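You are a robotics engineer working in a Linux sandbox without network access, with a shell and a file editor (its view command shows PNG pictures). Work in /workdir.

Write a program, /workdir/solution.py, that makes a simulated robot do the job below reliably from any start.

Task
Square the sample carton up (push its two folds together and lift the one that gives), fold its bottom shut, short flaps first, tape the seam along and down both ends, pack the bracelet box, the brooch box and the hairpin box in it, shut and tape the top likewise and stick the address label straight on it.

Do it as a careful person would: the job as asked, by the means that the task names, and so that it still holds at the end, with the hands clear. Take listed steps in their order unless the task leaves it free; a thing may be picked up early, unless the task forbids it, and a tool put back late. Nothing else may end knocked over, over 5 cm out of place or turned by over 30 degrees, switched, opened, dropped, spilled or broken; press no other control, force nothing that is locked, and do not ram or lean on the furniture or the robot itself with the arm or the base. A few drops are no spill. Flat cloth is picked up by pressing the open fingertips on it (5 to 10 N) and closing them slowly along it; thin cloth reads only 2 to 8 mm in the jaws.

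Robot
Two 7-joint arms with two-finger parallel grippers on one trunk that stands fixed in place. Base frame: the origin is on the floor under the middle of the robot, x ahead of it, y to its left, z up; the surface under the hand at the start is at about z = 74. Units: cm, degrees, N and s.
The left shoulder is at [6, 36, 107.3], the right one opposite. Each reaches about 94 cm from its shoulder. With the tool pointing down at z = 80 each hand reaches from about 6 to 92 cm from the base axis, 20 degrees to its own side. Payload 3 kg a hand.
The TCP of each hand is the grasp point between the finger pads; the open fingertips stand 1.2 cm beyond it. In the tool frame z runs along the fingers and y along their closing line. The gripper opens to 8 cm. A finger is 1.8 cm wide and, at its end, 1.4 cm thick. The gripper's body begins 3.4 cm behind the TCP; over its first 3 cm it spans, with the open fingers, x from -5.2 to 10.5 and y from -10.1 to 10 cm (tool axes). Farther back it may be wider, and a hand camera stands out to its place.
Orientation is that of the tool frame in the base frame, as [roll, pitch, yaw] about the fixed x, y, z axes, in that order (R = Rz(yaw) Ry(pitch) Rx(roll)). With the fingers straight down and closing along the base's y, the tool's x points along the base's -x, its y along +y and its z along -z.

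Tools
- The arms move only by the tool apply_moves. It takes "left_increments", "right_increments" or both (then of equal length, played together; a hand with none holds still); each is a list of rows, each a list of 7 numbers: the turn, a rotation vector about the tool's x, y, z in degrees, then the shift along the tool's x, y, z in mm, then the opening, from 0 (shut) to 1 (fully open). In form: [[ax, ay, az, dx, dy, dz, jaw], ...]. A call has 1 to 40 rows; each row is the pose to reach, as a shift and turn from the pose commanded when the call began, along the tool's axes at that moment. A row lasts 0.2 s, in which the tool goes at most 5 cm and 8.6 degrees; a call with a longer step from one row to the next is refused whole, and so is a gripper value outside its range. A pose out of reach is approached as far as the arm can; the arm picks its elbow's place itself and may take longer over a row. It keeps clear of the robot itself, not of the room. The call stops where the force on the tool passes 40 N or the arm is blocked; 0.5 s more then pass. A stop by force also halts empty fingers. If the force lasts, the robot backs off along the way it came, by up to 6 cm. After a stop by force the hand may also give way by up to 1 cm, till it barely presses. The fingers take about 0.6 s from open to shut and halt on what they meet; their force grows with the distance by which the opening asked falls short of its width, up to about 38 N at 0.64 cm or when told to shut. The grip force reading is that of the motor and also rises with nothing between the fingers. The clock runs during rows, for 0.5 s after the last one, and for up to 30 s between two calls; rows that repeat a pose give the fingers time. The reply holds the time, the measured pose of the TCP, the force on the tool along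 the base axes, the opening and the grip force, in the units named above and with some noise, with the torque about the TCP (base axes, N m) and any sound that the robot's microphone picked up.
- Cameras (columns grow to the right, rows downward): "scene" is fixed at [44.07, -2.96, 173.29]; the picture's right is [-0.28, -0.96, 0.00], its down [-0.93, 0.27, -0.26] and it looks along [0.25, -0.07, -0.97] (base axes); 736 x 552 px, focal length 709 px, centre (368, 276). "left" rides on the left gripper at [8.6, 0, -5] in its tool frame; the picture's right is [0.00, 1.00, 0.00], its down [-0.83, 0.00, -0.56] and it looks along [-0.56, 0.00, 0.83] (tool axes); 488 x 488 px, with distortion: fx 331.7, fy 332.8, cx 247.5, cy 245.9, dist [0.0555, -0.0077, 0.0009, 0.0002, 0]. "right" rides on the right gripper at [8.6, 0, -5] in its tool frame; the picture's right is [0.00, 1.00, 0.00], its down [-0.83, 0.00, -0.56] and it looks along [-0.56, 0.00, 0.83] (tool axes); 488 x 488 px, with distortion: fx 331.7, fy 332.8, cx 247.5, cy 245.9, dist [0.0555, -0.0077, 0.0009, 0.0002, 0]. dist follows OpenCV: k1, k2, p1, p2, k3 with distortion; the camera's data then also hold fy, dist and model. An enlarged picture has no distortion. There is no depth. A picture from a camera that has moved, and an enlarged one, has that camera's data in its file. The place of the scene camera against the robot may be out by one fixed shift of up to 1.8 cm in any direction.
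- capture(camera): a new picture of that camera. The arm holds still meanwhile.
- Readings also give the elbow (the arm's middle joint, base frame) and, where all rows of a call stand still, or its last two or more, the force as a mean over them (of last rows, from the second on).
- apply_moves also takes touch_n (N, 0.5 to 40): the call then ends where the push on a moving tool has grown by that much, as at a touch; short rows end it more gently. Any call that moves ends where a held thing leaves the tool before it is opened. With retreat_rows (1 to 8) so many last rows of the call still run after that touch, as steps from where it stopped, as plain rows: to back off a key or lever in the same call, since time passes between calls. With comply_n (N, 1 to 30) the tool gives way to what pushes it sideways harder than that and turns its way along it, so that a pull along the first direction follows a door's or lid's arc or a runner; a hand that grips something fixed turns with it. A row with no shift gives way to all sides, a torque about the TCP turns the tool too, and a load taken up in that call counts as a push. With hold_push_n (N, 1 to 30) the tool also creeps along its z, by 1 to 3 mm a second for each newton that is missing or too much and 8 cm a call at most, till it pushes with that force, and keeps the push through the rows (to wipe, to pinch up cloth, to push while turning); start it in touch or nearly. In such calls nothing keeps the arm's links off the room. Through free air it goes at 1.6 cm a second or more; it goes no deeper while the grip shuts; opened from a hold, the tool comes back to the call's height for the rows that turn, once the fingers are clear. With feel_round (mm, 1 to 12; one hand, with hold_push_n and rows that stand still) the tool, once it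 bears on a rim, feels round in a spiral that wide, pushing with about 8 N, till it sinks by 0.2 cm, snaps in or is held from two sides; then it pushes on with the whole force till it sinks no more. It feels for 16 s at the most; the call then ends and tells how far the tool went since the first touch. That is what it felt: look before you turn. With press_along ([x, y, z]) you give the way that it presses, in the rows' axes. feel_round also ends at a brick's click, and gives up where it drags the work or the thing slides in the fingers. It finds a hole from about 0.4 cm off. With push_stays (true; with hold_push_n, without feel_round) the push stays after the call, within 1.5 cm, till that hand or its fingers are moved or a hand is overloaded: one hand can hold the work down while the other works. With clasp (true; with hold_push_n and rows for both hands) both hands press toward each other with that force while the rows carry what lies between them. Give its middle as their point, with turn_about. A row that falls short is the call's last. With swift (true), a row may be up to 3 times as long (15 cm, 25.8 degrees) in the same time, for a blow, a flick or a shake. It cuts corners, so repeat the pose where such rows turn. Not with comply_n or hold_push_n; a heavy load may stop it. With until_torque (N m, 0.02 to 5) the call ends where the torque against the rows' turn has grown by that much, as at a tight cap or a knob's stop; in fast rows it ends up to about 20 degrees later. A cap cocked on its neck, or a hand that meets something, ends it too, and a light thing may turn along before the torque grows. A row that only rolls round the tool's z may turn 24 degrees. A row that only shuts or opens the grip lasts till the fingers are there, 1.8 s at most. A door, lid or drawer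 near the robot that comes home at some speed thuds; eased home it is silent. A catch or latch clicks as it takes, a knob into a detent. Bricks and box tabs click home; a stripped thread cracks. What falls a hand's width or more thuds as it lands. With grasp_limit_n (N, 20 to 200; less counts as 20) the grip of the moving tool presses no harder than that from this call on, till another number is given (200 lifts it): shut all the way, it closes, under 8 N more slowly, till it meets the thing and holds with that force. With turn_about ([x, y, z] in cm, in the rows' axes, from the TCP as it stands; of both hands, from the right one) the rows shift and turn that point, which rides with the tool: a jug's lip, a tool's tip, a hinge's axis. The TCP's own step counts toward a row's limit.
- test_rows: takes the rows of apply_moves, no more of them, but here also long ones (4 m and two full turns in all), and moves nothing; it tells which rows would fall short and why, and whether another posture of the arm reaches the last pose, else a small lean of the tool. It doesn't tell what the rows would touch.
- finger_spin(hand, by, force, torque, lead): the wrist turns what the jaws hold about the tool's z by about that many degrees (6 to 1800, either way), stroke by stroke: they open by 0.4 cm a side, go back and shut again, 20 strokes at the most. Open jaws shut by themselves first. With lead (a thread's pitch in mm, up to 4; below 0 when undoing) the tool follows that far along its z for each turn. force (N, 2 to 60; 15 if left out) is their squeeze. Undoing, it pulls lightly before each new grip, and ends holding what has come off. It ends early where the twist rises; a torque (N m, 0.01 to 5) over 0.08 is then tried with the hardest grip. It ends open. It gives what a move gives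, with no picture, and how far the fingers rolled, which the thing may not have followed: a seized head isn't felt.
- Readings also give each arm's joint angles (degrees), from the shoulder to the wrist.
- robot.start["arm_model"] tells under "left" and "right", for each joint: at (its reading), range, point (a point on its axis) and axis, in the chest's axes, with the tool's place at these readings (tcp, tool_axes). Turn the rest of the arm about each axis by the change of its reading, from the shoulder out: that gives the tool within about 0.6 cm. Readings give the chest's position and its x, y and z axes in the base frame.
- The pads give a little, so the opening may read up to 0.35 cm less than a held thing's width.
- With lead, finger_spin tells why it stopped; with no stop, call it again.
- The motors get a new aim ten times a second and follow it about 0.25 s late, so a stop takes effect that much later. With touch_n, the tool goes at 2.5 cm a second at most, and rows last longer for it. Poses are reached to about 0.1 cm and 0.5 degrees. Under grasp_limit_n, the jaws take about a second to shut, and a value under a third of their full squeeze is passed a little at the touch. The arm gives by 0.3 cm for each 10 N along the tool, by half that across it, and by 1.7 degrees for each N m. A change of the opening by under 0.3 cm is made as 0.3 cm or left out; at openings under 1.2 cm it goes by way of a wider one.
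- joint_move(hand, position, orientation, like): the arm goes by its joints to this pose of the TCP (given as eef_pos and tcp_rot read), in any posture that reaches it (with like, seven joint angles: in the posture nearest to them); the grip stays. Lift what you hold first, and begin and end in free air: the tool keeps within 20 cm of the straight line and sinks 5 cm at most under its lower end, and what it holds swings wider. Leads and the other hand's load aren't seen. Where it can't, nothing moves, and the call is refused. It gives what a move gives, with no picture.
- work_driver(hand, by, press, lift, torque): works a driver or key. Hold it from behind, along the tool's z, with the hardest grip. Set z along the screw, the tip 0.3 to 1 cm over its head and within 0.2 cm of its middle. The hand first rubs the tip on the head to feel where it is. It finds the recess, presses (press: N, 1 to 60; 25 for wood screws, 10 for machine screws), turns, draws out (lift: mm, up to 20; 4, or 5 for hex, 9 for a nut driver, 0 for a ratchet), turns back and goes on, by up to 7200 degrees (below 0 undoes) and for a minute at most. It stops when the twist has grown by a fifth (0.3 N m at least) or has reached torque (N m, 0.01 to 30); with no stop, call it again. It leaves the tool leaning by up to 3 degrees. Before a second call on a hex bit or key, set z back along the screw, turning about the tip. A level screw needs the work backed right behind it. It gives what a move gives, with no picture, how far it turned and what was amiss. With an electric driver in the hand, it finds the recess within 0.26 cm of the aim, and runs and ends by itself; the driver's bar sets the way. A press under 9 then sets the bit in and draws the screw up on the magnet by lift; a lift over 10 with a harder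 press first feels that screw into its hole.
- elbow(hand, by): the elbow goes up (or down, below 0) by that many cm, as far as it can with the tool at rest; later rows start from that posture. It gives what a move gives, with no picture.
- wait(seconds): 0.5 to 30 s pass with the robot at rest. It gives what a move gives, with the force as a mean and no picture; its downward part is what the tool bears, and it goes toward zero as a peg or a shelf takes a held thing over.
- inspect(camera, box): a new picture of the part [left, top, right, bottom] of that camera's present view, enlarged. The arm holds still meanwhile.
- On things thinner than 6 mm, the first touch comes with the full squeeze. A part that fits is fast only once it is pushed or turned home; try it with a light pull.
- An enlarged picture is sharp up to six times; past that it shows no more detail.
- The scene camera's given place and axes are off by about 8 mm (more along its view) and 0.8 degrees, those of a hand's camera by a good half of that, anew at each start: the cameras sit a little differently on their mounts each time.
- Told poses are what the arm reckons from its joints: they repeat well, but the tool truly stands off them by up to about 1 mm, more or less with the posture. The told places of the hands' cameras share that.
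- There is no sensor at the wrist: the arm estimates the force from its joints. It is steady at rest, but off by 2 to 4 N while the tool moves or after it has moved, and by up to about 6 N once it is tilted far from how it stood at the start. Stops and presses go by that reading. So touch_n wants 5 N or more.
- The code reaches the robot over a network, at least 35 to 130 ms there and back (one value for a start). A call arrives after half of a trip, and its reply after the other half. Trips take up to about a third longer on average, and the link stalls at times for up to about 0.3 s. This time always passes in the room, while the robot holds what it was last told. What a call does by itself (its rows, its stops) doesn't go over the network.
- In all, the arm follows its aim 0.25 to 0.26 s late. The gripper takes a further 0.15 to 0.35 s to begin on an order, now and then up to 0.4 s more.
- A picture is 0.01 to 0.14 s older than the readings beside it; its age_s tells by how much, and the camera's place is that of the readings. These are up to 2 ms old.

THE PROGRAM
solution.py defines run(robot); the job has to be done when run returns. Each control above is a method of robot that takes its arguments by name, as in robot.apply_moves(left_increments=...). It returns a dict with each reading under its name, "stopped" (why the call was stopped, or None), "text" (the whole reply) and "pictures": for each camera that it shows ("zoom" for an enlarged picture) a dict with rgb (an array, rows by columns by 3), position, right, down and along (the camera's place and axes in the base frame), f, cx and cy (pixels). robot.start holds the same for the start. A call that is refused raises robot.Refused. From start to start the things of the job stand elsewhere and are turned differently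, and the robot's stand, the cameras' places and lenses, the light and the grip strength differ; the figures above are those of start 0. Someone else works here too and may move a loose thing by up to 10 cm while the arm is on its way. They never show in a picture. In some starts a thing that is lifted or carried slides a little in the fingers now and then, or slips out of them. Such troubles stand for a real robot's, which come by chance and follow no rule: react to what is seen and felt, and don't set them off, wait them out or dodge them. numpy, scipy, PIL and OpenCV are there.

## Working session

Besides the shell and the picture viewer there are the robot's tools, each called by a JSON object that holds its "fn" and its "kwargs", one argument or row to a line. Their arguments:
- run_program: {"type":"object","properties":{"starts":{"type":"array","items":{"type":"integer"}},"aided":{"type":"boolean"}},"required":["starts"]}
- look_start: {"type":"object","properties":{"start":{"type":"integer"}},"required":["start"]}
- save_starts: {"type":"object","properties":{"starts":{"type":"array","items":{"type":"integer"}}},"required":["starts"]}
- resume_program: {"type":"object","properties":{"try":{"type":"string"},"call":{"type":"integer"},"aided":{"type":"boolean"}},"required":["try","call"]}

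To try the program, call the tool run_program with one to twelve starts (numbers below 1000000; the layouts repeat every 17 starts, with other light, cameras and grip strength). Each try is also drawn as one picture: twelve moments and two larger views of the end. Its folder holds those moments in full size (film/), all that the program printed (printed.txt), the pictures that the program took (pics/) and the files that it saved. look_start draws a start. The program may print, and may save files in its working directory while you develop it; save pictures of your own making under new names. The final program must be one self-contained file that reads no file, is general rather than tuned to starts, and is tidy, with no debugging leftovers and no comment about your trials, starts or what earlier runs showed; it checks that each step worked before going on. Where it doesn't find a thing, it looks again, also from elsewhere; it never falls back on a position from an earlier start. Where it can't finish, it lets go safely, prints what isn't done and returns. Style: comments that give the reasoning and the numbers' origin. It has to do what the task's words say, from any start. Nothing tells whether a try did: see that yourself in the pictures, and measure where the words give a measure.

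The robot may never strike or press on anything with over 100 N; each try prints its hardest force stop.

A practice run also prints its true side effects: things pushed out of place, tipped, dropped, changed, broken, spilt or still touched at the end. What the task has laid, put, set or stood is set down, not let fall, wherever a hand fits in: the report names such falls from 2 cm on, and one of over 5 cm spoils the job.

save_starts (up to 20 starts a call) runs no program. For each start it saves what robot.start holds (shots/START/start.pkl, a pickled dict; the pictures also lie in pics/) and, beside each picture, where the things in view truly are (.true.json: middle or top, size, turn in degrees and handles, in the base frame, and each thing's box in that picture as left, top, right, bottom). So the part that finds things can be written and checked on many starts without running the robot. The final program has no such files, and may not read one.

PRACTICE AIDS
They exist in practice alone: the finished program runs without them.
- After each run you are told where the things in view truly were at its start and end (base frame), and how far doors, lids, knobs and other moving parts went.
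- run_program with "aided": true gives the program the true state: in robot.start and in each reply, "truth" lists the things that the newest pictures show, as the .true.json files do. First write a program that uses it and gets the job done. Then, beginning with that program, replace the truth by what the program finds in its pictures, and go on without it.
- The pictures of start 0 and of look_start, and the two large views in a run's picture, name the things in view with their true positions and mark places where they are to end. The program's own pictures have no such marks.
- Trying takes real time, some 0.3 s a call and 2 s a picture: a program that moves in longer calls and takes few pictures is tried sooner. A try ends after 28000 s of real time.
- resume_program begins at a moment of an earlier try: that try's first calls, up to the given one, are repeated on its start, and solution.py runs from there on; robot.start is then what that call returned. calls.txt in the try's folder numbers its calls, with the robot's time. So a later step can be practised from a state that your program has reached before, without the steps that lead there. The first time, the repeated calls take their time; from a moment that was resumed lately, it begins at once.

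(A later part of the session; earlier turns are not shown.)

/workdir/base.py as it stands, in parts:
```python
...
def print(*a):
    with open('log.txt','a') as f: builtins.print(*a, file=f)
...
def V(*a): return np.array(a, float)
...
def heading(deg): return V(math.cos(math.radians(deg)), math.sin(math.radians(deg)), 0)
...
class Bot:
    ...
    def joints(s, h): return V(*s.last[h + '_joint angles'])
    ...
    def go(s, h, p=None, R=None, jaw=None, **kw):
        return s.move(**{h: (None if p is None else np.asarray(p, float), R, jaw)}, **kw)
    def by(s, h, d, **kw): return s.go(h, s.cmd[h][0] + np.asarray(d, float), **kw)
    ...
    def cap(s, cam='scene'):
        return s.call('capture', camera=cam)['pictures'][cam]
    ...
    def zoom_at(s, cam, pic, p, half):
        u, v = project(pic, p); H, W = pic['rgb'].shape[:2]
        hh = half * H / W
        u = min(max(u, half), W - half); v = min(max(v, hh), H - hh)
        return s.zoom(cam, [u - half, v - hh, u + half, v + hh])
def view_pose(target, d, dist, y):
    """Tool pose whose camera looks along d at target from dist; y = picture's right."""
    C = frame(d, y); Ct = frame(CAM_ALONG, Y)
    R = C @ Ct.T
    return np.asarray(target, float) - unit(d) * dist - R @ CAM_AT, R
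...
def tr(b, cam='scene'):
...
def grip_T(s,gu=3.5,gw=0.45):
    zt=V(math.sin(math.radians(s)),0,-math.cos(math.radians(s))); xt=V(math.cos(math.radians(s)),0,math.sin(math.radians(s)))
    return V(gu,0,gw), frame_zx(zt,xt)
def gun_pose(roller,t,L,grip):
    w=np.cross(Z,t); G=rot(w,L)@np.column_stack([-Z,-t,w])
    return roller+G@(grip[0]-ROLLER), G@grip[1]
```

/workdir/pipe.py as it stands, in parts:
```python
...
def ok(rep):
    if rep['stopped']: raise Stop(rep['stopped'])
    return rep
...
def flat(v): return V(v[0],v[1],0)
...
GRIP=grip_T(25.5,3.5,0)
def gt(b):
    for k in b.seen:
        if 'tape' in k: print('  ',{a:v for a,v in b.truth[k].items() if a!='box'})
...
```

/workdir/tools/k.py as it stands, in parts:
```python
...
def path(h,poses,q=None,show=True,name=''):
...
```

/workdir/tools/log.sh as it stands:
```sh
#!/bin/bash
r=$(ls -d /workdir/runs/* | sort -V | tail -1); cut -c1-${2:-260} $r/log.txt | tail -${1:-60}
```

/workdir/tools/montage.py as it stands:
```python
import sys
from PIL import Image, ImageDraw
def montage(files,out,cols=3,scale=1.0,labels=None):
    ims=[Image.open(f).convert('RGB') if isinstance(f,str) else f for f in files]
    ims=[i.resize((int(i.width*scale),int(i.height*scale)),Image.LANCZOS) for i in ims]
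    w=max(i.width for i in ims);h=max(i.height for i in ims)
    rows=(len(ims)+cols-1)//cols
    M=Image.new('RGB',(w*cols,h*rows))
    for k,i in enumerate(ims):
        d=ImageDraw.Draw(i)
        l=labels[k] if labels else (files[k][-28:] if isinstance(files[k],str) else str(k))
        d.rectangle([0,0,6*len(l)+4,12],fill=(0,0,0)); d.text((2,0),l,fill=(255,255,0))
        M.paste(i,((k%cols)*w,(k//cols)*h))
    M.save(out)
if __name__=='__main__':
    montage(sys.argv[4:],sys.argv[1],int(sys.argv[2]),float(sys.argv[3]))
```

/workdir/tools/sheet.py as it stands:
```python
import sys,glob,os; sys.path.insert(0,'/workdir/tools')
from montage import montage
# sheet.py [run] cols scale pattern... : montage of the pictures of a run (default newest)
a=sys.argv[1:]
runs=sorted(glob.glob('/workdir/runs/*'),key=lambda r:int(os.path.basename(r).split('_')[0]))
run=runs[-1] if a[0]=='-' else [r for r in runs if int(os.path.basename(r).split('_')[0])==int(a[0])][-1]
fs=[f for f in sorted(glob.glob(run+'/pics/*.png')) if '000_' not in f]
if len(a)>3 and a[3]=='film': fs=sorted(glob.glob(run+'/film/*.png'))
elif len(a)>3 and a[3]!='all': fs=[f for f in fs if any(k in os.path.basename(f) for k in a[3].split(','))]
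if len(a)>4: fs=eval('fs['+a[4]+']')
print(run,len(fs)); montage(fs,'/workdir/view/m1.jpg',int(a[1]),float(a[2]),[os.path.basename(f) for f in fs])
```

```bash
cd /workdir; tools/log.sh 60 200; python3 tools/sheet.py - 4 0.6 all 2:
```

```text
#3 t160.0 L [62.7 -6.8 100.1] e0.6/0 F[1 1 1] w8.0/0 R [50.2 -14.7 100.2] e0.4/0 F[0 1 -1] w8.0/0 
   T C[48.9, -13.2, 86.4] y-58.0 t90 in[55.4, -9.1, 90.6] -58.0 bb=46 bt=1 bw=93 fb=46 ft=1 lb=98 lt=-0 lw=87 rb=98 rt=0 rw=87
#4 t163.6 R [45.0 -44.9 103.8] e0.2/0 F[-0 1 -1] w8.0/0 
#5 t164.5 L [62.7 -6.8 105.5] e0.6/0 F[1 1 -0] w4.8/0 
#6 t167.3 J L [51.1 -2.4 106.0] e0.0/0 F[1 0 1] w4.8/0 [ 37.    1.7   2.6 122.6   7.2  41.4 -23.2] 
#7 t168.3 L [51.0 -2.4 98.8] e0.0/0 F[-0 0 1] w4.8/0 
#8 t170.1 L [51.0 -2.5 95.9] e0.2/0 F[-3 1 6] w4.8/0 
   T C[49.3, -12.7, 86.4] y-59.0 t90 in[55.9, -8.7, 90.6] -59.0 bb=63 bt=3 bw=93 fb=55 ft=1 lb=97 lt=-0 lw=87 rb=98 rt=0 rw=87
#9 t171.4 L [51.1 -2.5 94.2] e0.4/0 F[0 1 8] w4.7/0 
   T C[49.3, -12.7, 86.4] y-59.0 t90 in[55.9, -8.7, 90.6] -59.0 bb=77 bt=3 bw=93 fb=73 ft=1 lb=97 lt=-0 lw=87 rb=98 rt=0 rw=87
#10 t172.4 L [51.1 -2.4 93.2] e0.5/0 F[-1 1 11] w4.7/0 
   T C[49.3, -12.7, 86.4] y-59.0 t90 in[55.9, -8.7, 90.6] -59.0 bb=86 bt=3 bw=93 fb=84 ft=1 lb=97 lt=-0 lw=87 rb=98 rt=0 rw=87
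#11 t173.1 L [51.2 -2.4 92.8] e0.5/1 F[-1 2 13] w4.7/0 
   T C[49.3, -12.7, 86.4] y-59.0 t90 in[55.9, -8.7, 90.6] -59.0 bb=90 bt=3 bw=93 fb=90 ft=1 lb=96 lt=-0 lw=87 rb=98 rt=0 rw=87
[ 36.1  14.    4.1 128.4   9.5  23.2 -26.4]
#12 t178.1 J R [63.4 -54.1 89.0] e0.0/0 F[-0 2 0] w8.0/0 [ -75.6   34.9   50.9  129.3  -41.3    8.  -188.1] 
#13 t179.5 R [63.5 -54.1 78.1] e0.0/0 F[-0 1 1] w4.8/0 
#14 t180.8 R [63.4 -54.2 76.2] e0.2/0 F[-2 -0 3] w4.8/0 
#15 t181.6 R [63.5 -54.2 76.3] e0.1/0 F[-2 1 3] w4.8/0 
#16 t183.6 R [63.4 -54.1 76.3] e0.1/0 F[2 1 2] w2.2/28 
#17 t185.8 R [63.4 -54.1 88.2] e0.0/0 F[-0 1 -6] w2.2/28 
#18 t187.8 R [63.4 -54.2 108.2] e0.0/0 F[-0 1 -5] w2.2/28 
#19 t193.3 R [68.3 -30.1 112.4] e0.1/0 F[1 -0 -5] w2.2/28 
[-83.4  38.6  99.7 129.3  59.1  -3.  -89.7]
#20 t194.6 R [66.2 -26.6 105.4] e0.1/0 F[-1 1 -4] w2.2/28 
#22 t196.9 R [65.1 -24.9 105.5] e1.0/2 F[1 -1 -5] w2.2/28 row 8 (right hand): the force on the tool changed by as much as was asked; the 
   T C[49.4, -12.7, 86.4] y-59.0 t90 in[55.9, -8.7, 90.6] -59.0 bb=87 bt=3 bw=93 fb=86 ft=1 lb=95 lt=-0 lw=87 rb=97
   {'name': 'blue tape gun', 'centre': [65.2, -26.1, 99.3], 'size': [30.7, 12.5, 5.8], 'yaw': 139.0, 'tilt': 88, 'foot_top_z': [83.2, 115.4], 'handles': [[65.1, -25.4, 108.8]]}
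s0 -11.808633528025299
#24 t198.1 R [65.2 -24.8 105.4] e0.1/0 F[2 -3 -5] w2.3/28 
#25 t199.9 R [65.2 -24.9 108.3] e0.1/1 F[3 -2 -5] w2.3/28 
   T C[49.4, -12.7, 86.4] y-59.0 t90 in[55.9, -8.7, 90.6] -59.0 bb=87 bt=3 bw=93 fb=86 ft=1 lb=95 lt=-0 lw=87 rb=97
#27 t201.3 R [65.2 -24.8 110.3] e0.2/1 F[2 -2 -5] w2.3/28 
   T C[49.4, -12.7, 86.4] y-59.0 t90 in[55.9, -8.7, 90.6] -59.0 bb=87 bt=3 bw=93 fb=86 ft=1 lb=95 lt=-0 lw=87 rb=97
#28 t203.5 R [64.6 -24.0 111.7] e0.4/0 F[3 -5 3] w2.3/28 
   T C[49.4, -12.7, 86.4] y-59.0 t90 in[55.9, -8.7, 90.6] -59.0 bb=87 bt=3 bw=93 fb=86 ft=1 lb=95 lt=-0 lw=87 rb=97
#29 t205.8 R [62.4 -20.4 112.4] e0.6/1 F[4 -4 4] w2.5/28 
   T C[49.3, -12.7, 86.4] y-59.0 t90 in[55.9, -8.7, 90.6] -59.0 bb=88 bt=3 bw=93 fb=87 ft=1 lb=95 lt=-0 lw=87 rb=97
#32 t208.5 R [59.7 -16.1 112.3] e0.5/1 F[4 -6 2] w3.0/28 
   T C[48.6, -11.8, 86.4] y-60.0 t90 in[55.2, -8.0, 90.6] -60.0 bb=88 bt=2 bw=93 fb=88 ft=1 lb=95 lt=-0 lw=87 rb=97
clock: 208.5
left_eef_pos: [51.22, -2.35, 92.94]
left_tcp_rot: [179.9, 15.2, 121.9]
left_ft_force: [-2.6, 2.3, 5.5]
left_moment: [0.11, -0.13, 0.1]
left_gripper_width: 4.76
left_grip_force: 0.2
left_joint angles: [39.6, 13.8, 0.6, 128.2, 10.9, 23.9, -27.3]
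left_elbow: [17.9, 25.99, 135.99]
right_eef_pos: [59.66, -16.13, 112.33]
right_tcp_rot: [169.9, 64.0, -157.0]
right_ft_force: [4.3, -6.2, 1.6]
right_moment: [-0.54, -0.25, 0.18]
right_gripper_width: 3.05
right_grip_force: 27.8
right_joint angles: [-72.4, 40.3, 108.0, 143.5, 45.0, -29.3, -69.6]
right_elbow: [19.09, -51.3, 133.0]
right joints allow a turn about the tool's z of: [200.0, -250.0]
chest position: [-0.0, -0.04, 107.31]
chest axes: [[1.0, 0.0, 0.0], [0.0, 1.0, 0.0002], [0.0, -0.0002, 1.0]]
/workdir/runs/039_start4 8
```

View /workdir/view/m1.jpg

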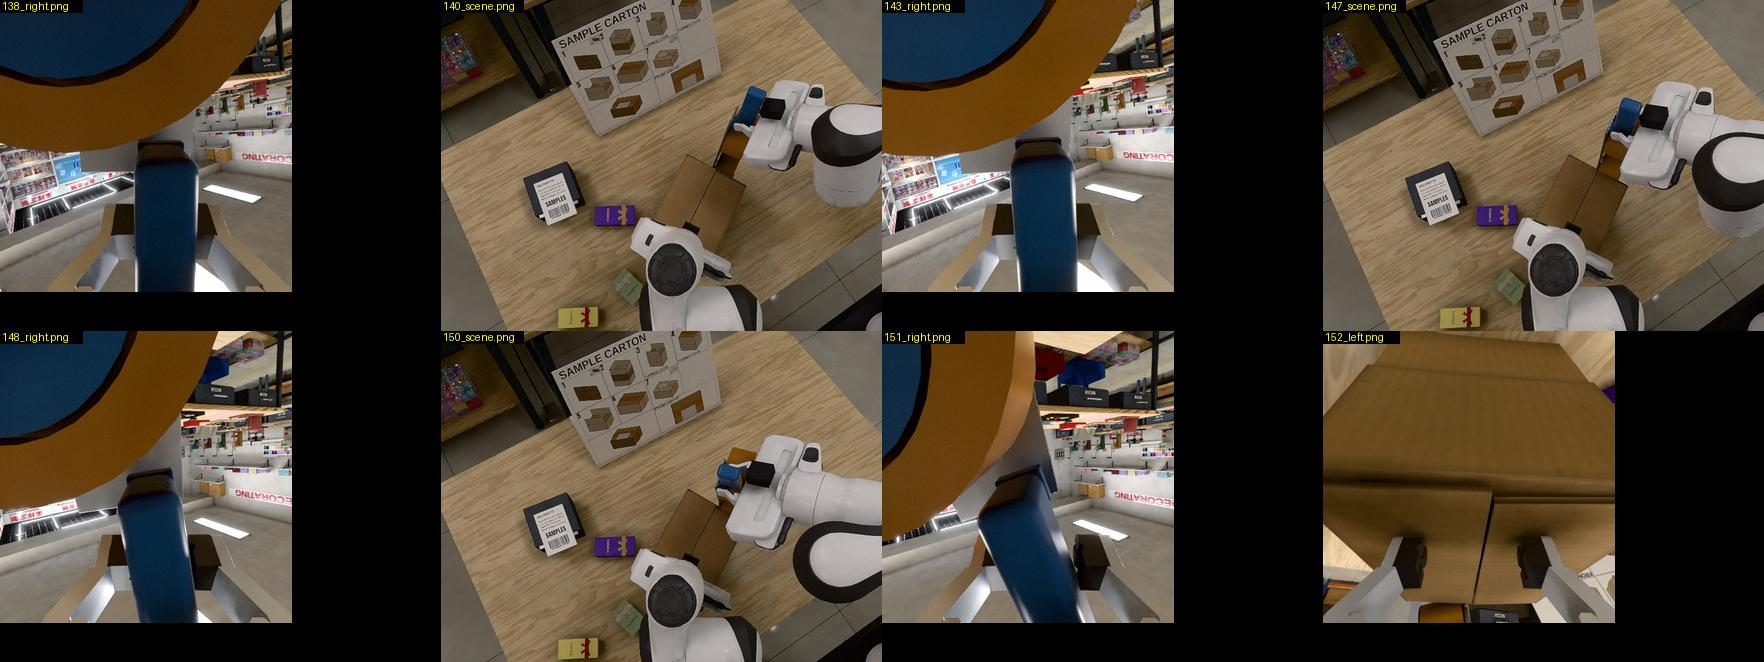

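```bash
cd /workdir; tail -1 runs/039*/calls.txt; cat > solution.py <<'E'
import sys; sys.path.insert(0,'/workdir')
from pipe import *
def run(robot):
    b = Bot(robot); b.jaw['right']=0
    pic=b.cap(); b.zoom_at('scene',pic,V(60,-17,91),70)
    b.by('right',3*Z,step=0.5); pic=b.cap(); gt(b);b.zoom_at('scene',pic,V(60,-17,91),70)
    b.by('right',V(-6,-8,4),step=0.7); pic=b.cap(); gt(b); b.zoom_at('scene',pic,V(60,-17,91),70); print(b.seen)
    b.by('left',8*Z); tr(b)
    b.go('left',*view_pose(V(60,-17,91),V(0.5,-1,-0.9),30,-X)); b.cap('left')
E
```

```text
120 208.7 s capture
```

{"fn": "resume_program", "kwargs": {
  "try": "039_start4",
  "call": 120,
  "aided": true
}}

```text
start 4: the program ran to its end; ended at 221 s after 12 calls; force stops 0; side effects: sample gun is still touched; picture: runs/040_start4/film.png
truly, at the start (base frame, cm): sample carton middle [66.5, -14.0, 74.2], turned -93.0 degrees; bracelet box middle [68.0, 6.8, 75.6], turned 150.0 degrees; sample carton inside top [62.3, -13.8, 81.8], turned -93.0 degrees; brooch box middle [51.8, 11.8, 75.8], turned -61.0 degrees; hairpin box middle [51.0, 26.4, 75.5], turned 151.0 degrees; address label middle [78.5, 17.6, 81.5], turned -98.0 degrees; sample carton back bottom flap middle [57.1, -28.5, 75.1], turned to 0.0 degrees (shut 90.0, open 0.0); sample carton front bottom flap middle [57.9, -13.5, 74.2], turned to 0.0 degrees (shut 90.0, open 0.0); sample carton left bottom flap middle [58.5, -10.1, 74.8], turned to 0.0 degrees (shut 90.0, open 0.0); sample carton back wall middle [65.7, -29.0, 75.1], turned to 178.0 degrees (shut 90.0, open 0.0); sample carton left wall middle [66.7, -10.5, 74.8], turned to 2.0 degrees (shut 90.0, open 0.0); sample carton back top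 flap middle [74.3, -29.5, 75.1], turned to 0.0 degrees (shut 90.0, open 0.0); label feeder middle [81.0, 17.2, 77.7], turned -98.0 degrees; sample carton front top flap middle [75.2, -14.5, 74.2], turned to 0.0 degrees (shut 90.0, open 0.0); sample carton left top flap middle [75.0, -11.0, 74.8], turned to 0.0 degrees (shut 90.0, open 0.0); blue tape gun middle [68.7, -51.2, 76.9], turned 13.0 degrees
truly, at the end (base frame, cm): sample carton middle [48.4, -12.0, 86.4], turned -60.0 degrees; bracelet box middle [68.0, 6.8, 75.6], turned 150.0 degrees; sample carton inside top [55.0, -8.1, 90.6], turned -60.0 degrees; address label middle [78.5, 17.6, 81.5], turned -98.0 degrees; blue tape gun middle [53.5, -25.5, 112.4], turned 160.0 degrees; sample carton left bottom flap middle [51.3, -2.1, 90.5], turned to 94.6 degrees (shut 90.0, open 0.0); sample carton back bottom flap middle [59.3, -6.4, 93.5], turned to 53.3 degrees (shut 90.0, open 0.0); sample carton front bottom flap middle [51.0, -10.4, 93.5], turned to 53.3 degrees (shut 90.0, open 0.0); sample carton left wall middle [49.6, 1.3, 86.4], turned to 87.4 degrees (shut 90.0, open 0.0); sample carton back wall middle [62.0, -4.8, 86.4], turned to 92.6 degrees (shut 90.0, open 0.0); sample carton right bottom flap middle [59.0, -14.7, 90.4], turned to 96.8 degrees (shut 90.0, open 0.0); sample carton left top flap middle [49.6, 1.3, 78.2], turned to -0.5 degrees (shut 90.0, open 0.0); sample carton right wall middle [60.8, -18.1, 86.4], turned to 87.4 degrees (shut 90.0, open 0.0); sample carton right top flap middle [60.7, -18.1, 78.2], turned to 0.4 degrees (shut 90.0, open 0.0); label feeder middle [81.0, 17.2, 77.7], turned -98.0 degrees
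truly, parts that move: sample carton back bottom flap turns from 90 (shut) to 0 (open) degrees: 0 at the start, 0 to 90.5 on the way, 53.3 at the end; sample carton front bottom flap turns from 90 (shut) to 0 (open) degrees: 0 at the start, 0 to 90.5 on the way, 53.3 at the end; sample carton left bottom flap turns from 90 (shut) to 0 (open) degrees: 0 at the start, 0 to 97.9 on the way, 94.6 at the end; sample carton back wall turns from 90 (shut) to 0 (open) degrees: 178 at the start, 92.6 to 178 on the way, 92.6 at the end; sample carton left wall turns from 90 (shut) to 0 (open) degrees: 2 at the start, 2 to 87.4 on the way, 87.4 at the end; sample carton back top flap turns from 90 (shut) to 0 (open) degrees: 0 at the start, 0 to 3.4 on the way, 1.8 at the end; sample carton front top flap turns from 90 (shut) to 0 (open) degrees: 0 at the start, 0 to 0 on the way, 0 at the end; sample carton left top flap turns from 90 (shut) to 0 (open) degrees: 0 at the start, -0.5 to 0 on the way, -0.5 at the end
```

```bash
cd /workdir; tools/log.sh 60 200; python3 tools/sheet.py - 4 0.6 zoom,left
```

```text
#3 t210.6 R [59.7 -16.0 115.1] e0.3/2 F[-0 2 -6] w2.2/28 
   {'name': 'blue tape gun', 'centre': [59.4, -17.4, 108.5], 'size': [30.7, 12.5, 5.8], 'yaw': 160.0, 'tilt': 85, 'foot_top_z': [92.4, 124.7], 'handles': [[59.8, -16.4, 118.0]]}
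#6 t214.5 R [53.7 -24.1 119.0] e0.3/2 F[0 1 -5] w2.2/28 
   {'name': 'blue tape gun', 'centre': [53.4, -25.5, 112.5], 'size': [30.7, 12.5, 5.8], 'yaw': 160.0, 'tilt': 85, 'foot_top_z': [96.3, 128.6], 'handles': [[53.8, -24.5, 121.9]]}
['sample carton', 'bracelet box', 'inside', 'brooch box', 'hairpin box', 'address label', 'left bottom flap', 'front bottom flap', 'left wall', 'back bottom flap', 'blue tape gun', 'back wall', 'right
#9 t215.8 L [51.2 -2.4 100.7] e0.2/0 F[0 -1 -1] w4.8/0 
   T C[48.4, -12.0, 86.4] y-60.0 t90 in[55.0, -8.1, 90.6] -60.0 bb=53 bw=93 fb=53 lb=95 lt=-0 lw=87 rb=97 rw=87
#11 t221.0 L [52.6 0.6 100.7] e0.3/0 F[-1 -0 4] w4.8/0 
/workdir/runs/040_start4 5
```

View /workdir/view/m1.jpg

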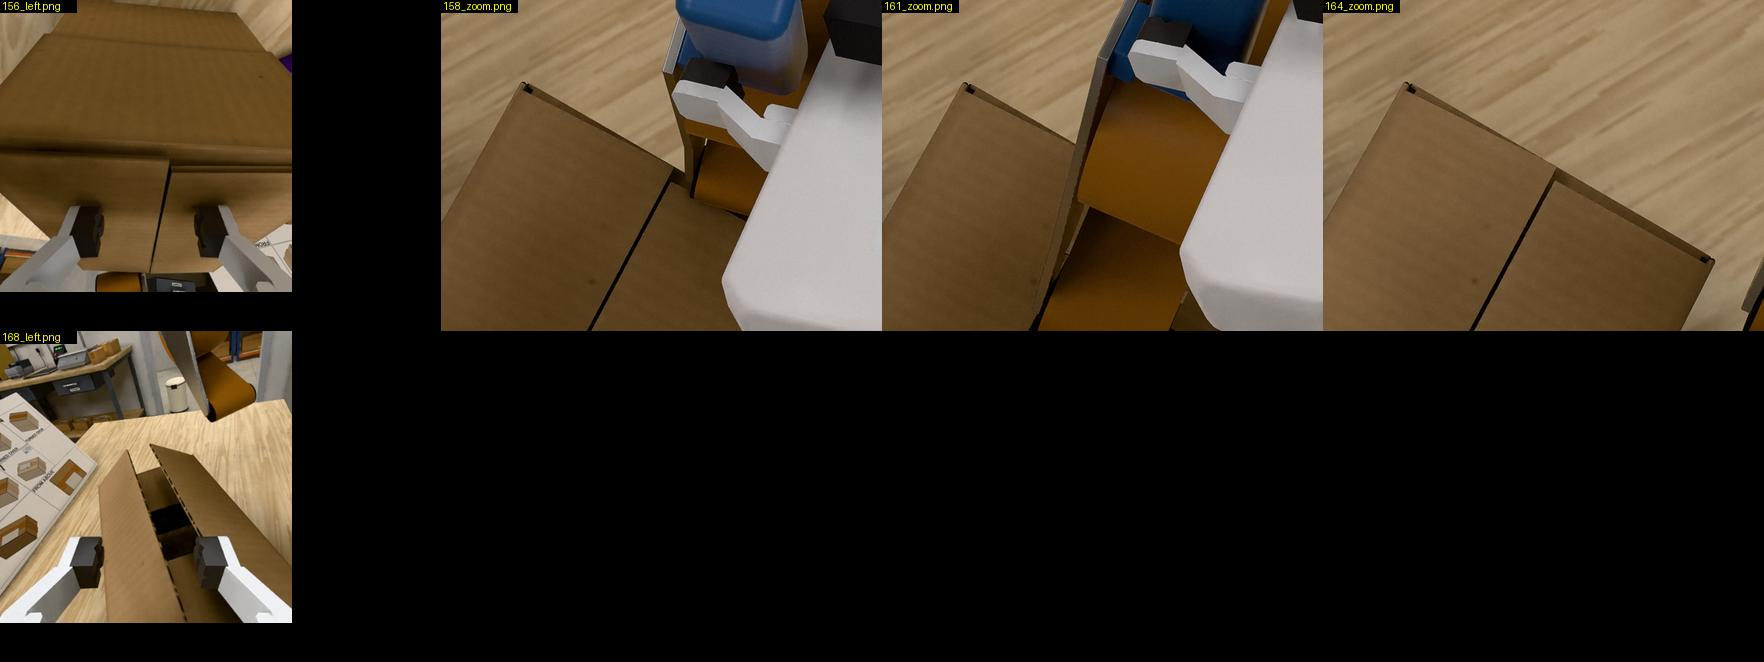

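```bash
cd /workdir
cat > solution.py <<'E'
import sys; sys.path.insert(0,'/workdir')
from pipe import *
def run(robot):
    b = Bot(robot); b.jaw['right']=0
    def where():
        tr(b); a=heading(b.truth['sample carton']['yaw']); return flat(b.truth['inside']['top']),a,np.cross(Z,a)
    try:
        c,a,n=where(); t=-a; top=91.56; GRIP=grip_T(29.3,3.2,-0.2)
        b.by('left',-0.5*Z); tr(b,None)
        G=lambda s,z,L: gun_pose(c+s*t+(top+z)*Z,t,L,GRIP)
        ok(b.go('right',*G(-10,4,0))); print(b.joints('right'))
        b.go('right',*G(-10,0,0),touch_n=6,step=0.4); tr(b); gt(b)
        p=b.cmd['right'][0]; z0=(p-G(-10,0,0)[0])@Z-0.1; print('z0',z0)
        ok(b.go('right',*G(-10,z0,0),hold=3))
        ok(b.go('right',*G(-6,z0,0),step=0.5)); tr(b,None)
        ok(b.go('right',*G(-2,z0,0),step=0.5)); pic=b.cap(); gt(b); b.zoom_at('scene',pic,V(60,-17,91),70); b.cap('left')
        b.by('right',3*Z,step=0.5); pic=b.cap(); gt(b);b.zoom_at('scene',pic,V(60,-17,91),70); b.cap('left')
        b.by('right',V(-6,-4,4),step=0.7); pic=b.cap(); gt(b); b.zoom_at('scene',pic,V(60,-17,91),70)
    except Stop as e: print('STOP',e); tr(b)
E
```

```text
(no output)
```

{"fn": "resume_program", "kwargs": {
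  "try": "039_start4",
  "call": 103,
  "aided": true
}}

```text
start 4: the program ran to its end; ended at 208 s after 18 calls; force stops 0; side effects: sample carton back bottom is still touched; sample carton front bottom is still touched; sample gun is still touched; picture: runs/041_start4/film.png
truly, at the start (base frame, cm): sample carton middle [66.5, -14.0, 74.2], turned -93.0 degrees; bracelet box middle [68.0, 6.8, 75.6], turned 150.0 degrees; sample carton inside top [62.3, -13.8, 81.8], turned -93.0 degrees; brooch box middle [51.8, 11.8, 75.8], turned -61.0 degrees; hairpin box middle [51.0, 26.4, 75.5], turned 151.0 degrees; address label middle [78.5, 17.6, 81.5], turned -98.0 degrees; sample carton back bottom flap middle [57.1, -28.5, 75.1], turned to 0.0 degrees (shut 90.0, open 0.0); sample carton front bottom flap middle [57.9, -13.5, 74.2], turned to 0.0 degrees (shut 90.0, open 0.0); sample carton left bottom flap middle [58.5, -10.1, 74.8], turned to 0.0 degrees (shut 90.0, open 0.0); sample carton back wall middle [65.7, -29.0, 75.1], turned to 178.0 degrees (shut 90.0, open 0.0); sample carton left wall middle [66.7, -10.5, 74.8], turned to 2.0 degrees (shut 90.0, open 0.0); sample carton back top flap middle [74.3, -29.5, 75.1], turned to 0.0 degrees (shut 90.0, open 0.0); label feeder middle [81.0, 17.2, 77.7], turned -98.0 degrees; sample carton front top flap middle [75.2, -14.5, 74.2], turned to 0.0 degrees (shut 90.0, open 0.0); sample carton left top flap middle [75.0, -11.0, 74.8], turned to 0.0 degrees (shut 90.0, open 0.0); blue tape gun middle [68.7, -51.2, 76.9], turned 13.0 degrees
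truly, at the end (base frame, cm): sample carton middle [49.4, -12.7, 86.4], turned -59.0 degrees; bracelet box middle [68.0, 6.8, 75.6], turned 150.0 degrees; sample carton inside top [56.0, -8.7, 90.6], turned -59.0 degrees; brooch box middle [50.7, 12.5, 75.8], turned -73.0 degrees; hairpin box middle [51.0, 26.4, 75.5], turned 151.0 degrees; address label middle [78.5, 17.6, 81.5], turned -98.0 degrees; sample carton left bottom flap middle [52.2, -2.7, 90.5], turned to 94.3 degrees (shut 90.0, open 0.0); sample carton left wall middle [50.4, 0.6, 86.4], turned to 87.4 degrees (shut 90.0, open 0.0); sample carton front bottom flap middle [52.7, -10.7, 91.4], turned to 86.4 degrees (shut 90.0, open 0.0); blue tape gun middle [52.9, -19.1, 113.6], turned -149.0 degrees; sample carton back bottom flap middle [59.6, -7.3, 91.4], turned to 87.3 degrees (shut 90.0, open 0.0); sample carton back wall middle [62.9, -5.3, 86.4], turned to 92.6 degrees (shut 90.0, open 0.0); sample carton left top flap middle [50.4, 0.6, 78.2], turned to -0.5 degrees (shut 90.0, open 0.0); sample carton right bottom flap middle [60.1, -15.2, 90.5], turned to 95.4 degrees (shut 90.0, open 0.0); sample carton right wall middle [61.9, -18.6, 86.4], turned to 87.4 degrees (shut 90.0, open 0.0); label feeder middle [81.0, 17.2, 77.7], turned -98.0 degrees
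truly, parts that move: sample carton back bottom flap turns from 90 (shut) to 0 (open) degrees: 0 at the start, 0 to 90.5 on the way, 87.3 at the end; sample carton front bottom flap turns from 90 (shut) to 0 (open) degrees: 0 at the start, 0 to 90.5 on the way, 86.4 at the end; sample carton left bottom flap turns from 90 (shut) to 0 (open) degrees: 0 at the start, 0 to 97.9 on the way, 94.3 at the end; sample carton back wall turns from 90 (shut) to 0 (open) degrees: 178 at the start, 92.6 to 178 on the way, 92.6 at the end; sample carton left wall turns from 90 (shut) to 0 (open) degrees: 2 at the start, 2 to 87.4 on the way, 87.4 at the end; sample carton back top flap turns from 90 (shut) to 0 (open) degrees: 0 at the start, 0 to 3.6 on the way, 3.6 at the end; sample carton front top flap turns from 90 (shut) to 0 (open) degrees: 0 at the start, 0 to 0 on the way, 0 at the end; sample carton left top flap turns from 90 (shut) to 0 (open) degrees: 0 at the start, -0.5 to 0 on the way, -0.5 at the end
```

```bash
cd /workdir; tools/log.sh 60 200; python3 tools/sheet.py - 4 0.6 zoom,left 1:
```

```text
   T C[49.3, -12.7, 86.4] y-59.0 t90 in[55.9, -8.7, 90.6] -59.0 bb=90 bt=3 bw=93 fb=90 rb=97 rw=87
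#2 t188.6 L [51.2 -2.4 92.7] e0.5/0 F[-2 5 21] w4.7/0 
   T C[49.4, -12.7, 86.4] y-59.0 t90 in[55.9, -8.7, 90.6] -59.0 bb=90 bt=4 bw=93 fb=90 rb=97 rw=87
#3 t194.0 R [62.8 -19.8 115.7] e0.2/1 F[0 1 -5] w2.2/28 
[-88.1  25.7 116.4 136.9  53.5 -13.3 -73.7]
#4 t196.5 R [62.8 -19.8 112.8] e1.2/0 F[0 0 -2] w2.2/28 row 10 (right hand): the force on the tool changed by as much as was asked; the
   T C[49.4, -12.7, 86.4] y-59.0 t90 in[56.0, -8.7, 90.6] -59.0 bb=89 bt=4 bw=93 fb=90 rb=96 rw=87
   {'name': 'blue tape gun', 'centre': [62.9, -21.8, 106.8], 'size': [30.7, 12.5, 5.8], 'yaw': -150.0, 'tilt': 84, 'foot_top_z': [91.2, 122.4], 'handles': [[62.8, -19.8, 116.1]]}
z0 1.1000000000000028
#6 t197.9 R [62.9 -20.0 112.7] e0.1/0 F[0 1 0] w2.2/28 
#7 t200.0 R [60.8 -16.5 112.7] e0.0/0 F[1 -0 3] w2.2/28 
   T C[49.4, -12.7, 86.4] y-59.0 t90 in[56.0, -8.7, 90.6] -59.0 bb=89 bt=4 bw=93 fb=90 rb=96 rw=87
#8 t202.2 R [58.7 -13.1 112.7] e0.0/0 F[2 1 4] w2.2/28 
   {'name': 'blue tape gun', 'centre': [58.8, -15.0, 106.7], 'size': [30.7, 12.5, 5.8], 'yaw': -151.0, 'tilt': 84, 'foot_top_z': [91.1, 122.3], 'handles': [[58.7, -13.1, 116.0]]}
#12 t204.2 R [58.7 -13.1 115.6] e0.1/0 F[-0 2 -5] w2.2/28 
   {'name': 'blue tape gun', 'centre': [58.9, -15.0, 109.7], 'size': [30.7, 12.5, 5.8], 'yaw': -149.0, 'tilt': 84, 'foot_top_z': [94.1, 125.2], 'handles': [[58.8, -13.1, 119.0]]}
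#16 t207.3 R [52.8 -17.1 119.5] e0.1/0 F[0 2 -5] w2.2/28 
   {'name': 'blue tape gun', 'centre': [52.9, -19.1, 113.6], 'size': [30.7, 12.5, 5.8], 'yaw': -148.0, 'tilt': 84, 'foot_top_z': [98.1, 129.2], 'handles': [[52.8, -17.1, 122.9]]}
/workdir/runs/041_start4 4
```

View /workdir/view/m1.jpg

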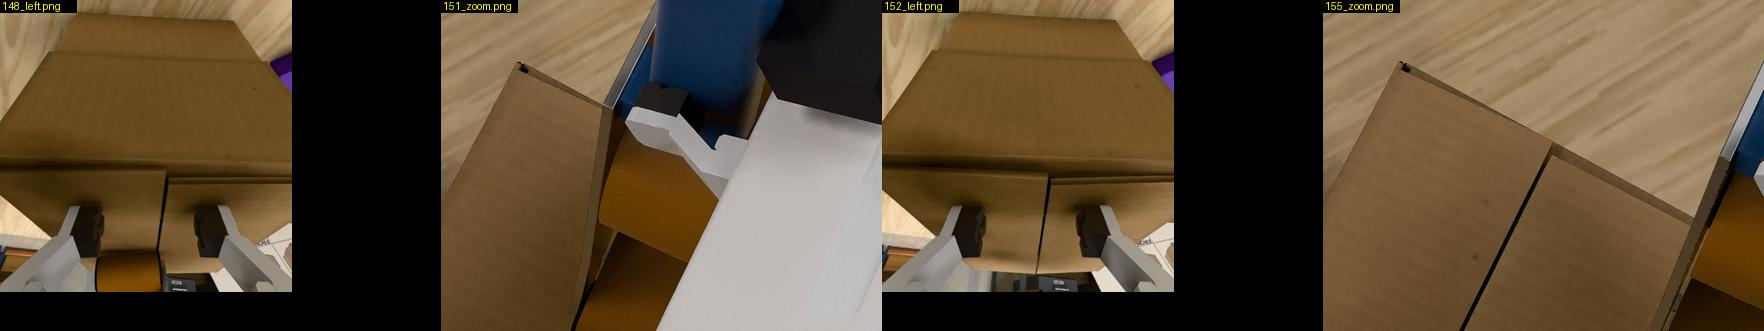

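```bash
cd /workdir; sed -i 's/grip_T(29.3,3.2,-0.2)/grip_T(23.4,3.3,0)/' solution.py
```

```text
(no output)
```

{"fn": "resume_program", "kwargs": {
  "try": "039_start4",
  "call": 103,
  "aided": true
}}

```text
start 4: the program ran to its end; ended at 207 s after 18 calls; force stops 0; side effects: sample carton back bottom is still touched; sample carton front bottom is still touched; sample gun is still touched; picture: runs/042_start4/film.png
truly, at the start (base frame, cm): sample carton middle [66.5, -14.0, 74.2], turned -93.0 degrees; bracelet box middle [68.0, 6.8, 75.6], turned 150.0 degrees; sample carton inside top [62.3, -13.8, 81.8], turned -93.0 degrees; brooch box middle [51.8, 11.8, 75.8], turned -61.0 degrees; hairpin box middle [51.0, 26.4, 75.5], turned 151.0 degrees; address label middle [78.5, 17.6, 81.5], turned -98.0 degrees; sample carton back bottom flap middle [57.1, -28.5, 75.1], turned to 0.0 degrees (shut 90.0, open 0.0); sample carton front bottom flap middle [57.9, -13.5, 74.2], turned to 0.0 degrees (shut 90.0, open 0.0); sample carton left bottom flap middle [58.5, -10.1, 74.8], turned to 0.0 degrees (shut 90.0, open 0.0); sample carton back wall middle [65.7, -29.0, 75.1], turned to 178.0 degrees (shut 90.0, open 0.0); sample carton left wall middle [66.7, -10.5, 74.8], turned to 2.0 degrees (shut 90.0, open 0.0); sample carton back top flap middle [74.3, -29.5, 75.1], turned to 0.0 degrees (shut 90.0, open 0.0); label feeder middle [81.0, 17.2, 77.7], turned -98.0 degrees; sample carton front top flap middle [75.2, -14.5, 74.2], turned to 0.0 degrees (shut 90.0, open 0.0); sample carton left top flap middle [75.0, -11.0, 74.8], turned to 0.0 degrees (shut 90.0, open 0.0); blue tape gun middle [68.7, -51.2, 76.9], turned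 13.0 degrees
truly, at the end (base frame, cm): sample carton middle [49.3, -12.7, 86.4], turned -59.0 degrees; bracelet box middle [68.0, 6.8, 75.6], turned 150.0 degrees; sample carton inside top [55.9, -8.8, 90.6], turned -59.0 degrees; brooch box middle [50.7, 12.5, 75.8], turned -73.0 degrees; hairpin box middle [51.0, 26.4, 75.5], turned 151.0 degrees; address label middle [78.5, 17.6, 81.5], turned -98.0 degrees; sample carton left bottom flap middle [52.1, -2.8, 90.5], turned to 94.8 degrees (shut 90.0, open 0.0); sample carton left wall middle [50.3, 0.5, 86.4], turned to 87.4 degrees (shut 90.0, open 0.0); sample carton front bottom flap middle [52.6, -10.8, 91.2], turned to 90.4 degrees (shut 90.0, open 0.0); blue tape gun middle [53.2, -18.9, 113.5], turned -71.0 degrees; sample carton back bottom flap middle [59.5, -7.3, 91.2], turned to 90.5 degrees (shut 90.0, open 0.0); sample carton back wall middle [62.8, -5.3, 86.4], turned to 92.6 degrees (shut 90.0, open 0.0); sample carton left top flap middle [50.3, 0.6, 78.2], turned to -0.5 degrees (shut 90.0, open 0.0); sample carton right bottom flap middle [60.0, -15.3, 90.4], turned to 96.8 degrees (shut 90.0, open 0.0); sample carton right wall middle [61.9, -18.6, 86.4], turned to 87.4 degrees (shut 90.0, open 0.0); label feeder middle [81.0, 17.2, 77.7], turned -98.0 degrees
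truly, parts that move: sample carton back bottom flap turns from 90 (shut) to 0 (open) degrees: 0 at the start, 0 to 90.5 on the way, 90.5 at the end; sample carton front bottom flap turns from 90 (shut) to 0 (open) degrees: 0 at the start, 0 to 90.4 on the way, 90.4 at the end; sample carton left bottom flap turns from 90 (shut) to 0 (open) degrees: 0 at the start, 0 to 95.4 on the way, 94.8 at the end; sample carton back wall turns from 90 (shut) to 0 (open) degrees: 178 at the start, 92.6 to 178 on the way, 92.6 at the end; sample carton left wall turns from 90 (shut) to 0 (open) degrees: 2 at the start, 2 to 87.4 on the way, 87.4 at the end; sample carton back top flap turns from 90 (shut) to 0 (open) degrees: 0 at the start, 0 to 0 on the way, 0 at the end; sample carton front top flap turns from 90 (shut) to 0 (open) degrees: 0 at the start, 0 to 0 on the way, 0 at the end; sample carton left top flap turns from 90 (shut) to 0 (open) degrees: 0 at the start, -0.5 to 0 on the way, -0.5 at the end
```

```bash
cd /workdir; tools/log.sh 60 200; python3 tools/sheet.py - 4 0.6 zoom,left 1:
```

```text
   T C[49.3, -12.7, 86.4] y-59.0 t90 in[55.9, -8.7, 90.6] -59.0 bb=90 bw=93 fb=90 lb=95 lt=-0 lw=87 rb=97 rw=87
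#2 t188.6 L [51.2 -2.4 92.7] e0.5/0 F[-2 5 21] w4.7/0 
   T C[49.4, -12.7, 86.4] y-59.0 t90 in[55.9, -8.7, 90.6] -59.0 bb=90 bw=93 fb=90 lb=95 lt=-0 lw=87 rb=97 rw=87
#3 t194.0 R [62.6 -20.0 115.6] e0.2/1 F[1 1 -4] w2.2/28 
[-75.   43.3 109.6 137.9  52.1 -28.3 -84.6]
#4 t196.4 R [62.7 -19.9 112.7] e1.3/1 F[0 1 0] w2.2/28 row 9 (right hand): the force on the tool changed by as much as was asked; the  heard: rip
   T C[49.4, -12.7, 86.4] y-59.0 t90 in[55.9, -8.7, 90.6] -59.0 bb=90 bw=93 fb=90 lb=95 lt=-0 lw=87 rb=97 rw=87
   {'name': 'blue tape gun', 'centre': [63.3, -21.5, 106.7], 'size': [30.7, 12.5, 5.8], 'yaw': 82.0, 'tilt': 90, 'foot_top_z': [91.3, 122.2], 'handles': [[62.4, -20.2, 116.1]]}
z0 1.1799999999999868
#6 t197.8 R [62.7 -20.0 112.7] e0.1/1 F[-1 2 2] w2.2/28 
#7 t199.9 R [60.6 -16.7 112.7] e0.1/1 F[1 0 4] w2.2/28  heard: rip
   T C[49.3, -12.7, 86.4] y-59.0 t90 in[55.9, -8.7, 90.6] -59.0 bb=90 bw=93 fb=90 lb=95 lt=-0 lw=87 rb=97 rw=87
#8 t202.1 R [58.6 -13.3 112.7] e0.1/1 F[-0 0 3] w2.2/28  heard: rip
   {'name': 'blue tape gun', 'centre': [59.2, -15.0, 106.7], 'size': [30.7, 12.5, 5.8], 'yaw': -113.0, 'tilt': 90, 'foot_top_z': [91.3, 122.1], 'handles': [[58.3, -13.4, 116.0]]}
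#12 t204.1 R [58.6 -13.2 115.5] e0.2/1 F[0 2 -6] w2.2/28 
   {'name': 'blue tape gun', 'centre': [59.2, -14.9, 109.5], 'size': [30.7, 12.5, 5.8], 'yaw': -70.0, 'tilt': 90, 'foot_top_z': [94.1, 124.9], 'handles': [[58.3, -13.3, 118.8]]}
#16 t207.2 R [52.5 -17.1 119.5] e0.2/1 F[1 2 -5] w2.2/28  heard: snap
   {'name': 'blue tape gun', 'centre': [53.2, -18.9, 113.5], 'size': [30.7, 12.5, 5.8], 'yaw': -71.0, 'tilt': 90, 'foot_top_z': [98.1, 128.9], 'handles': [[52.2, -17.3, 122.8]]}
/workdir/runs/042_start4 4
```

View /workdir/view/m1.jpg

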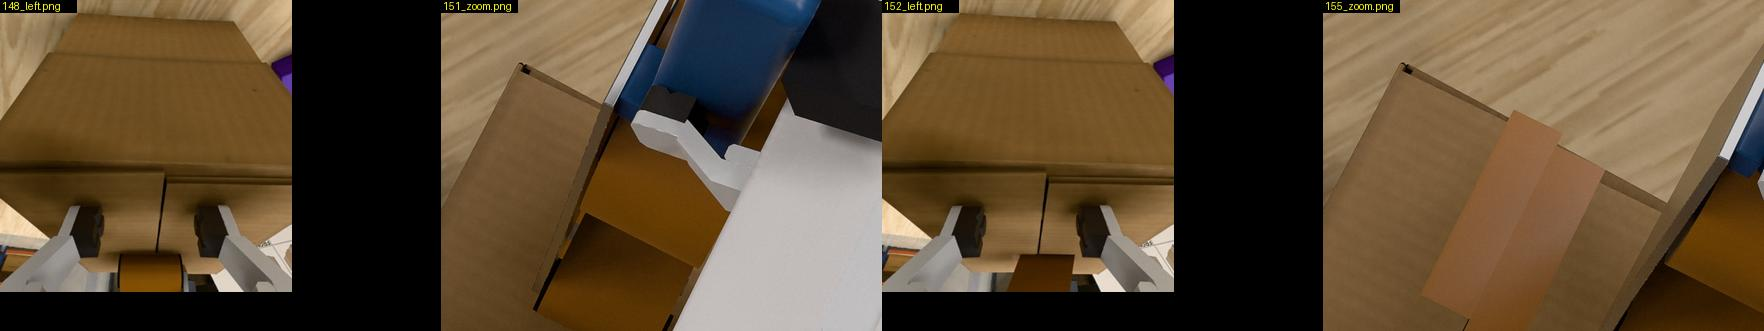

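```bash
cd /workdir
python3 - <<'E'
from PIL import Image
im=Image.open('runs/042_start4/film.png'); print(im.size)
w,h=im.size
im.crop((0,int(h*0.55),w,h)).resize((1400,int(1400*h*0.45/w))).save('view/m2.jpg')
E
```

```text
(1280, 1000)
```

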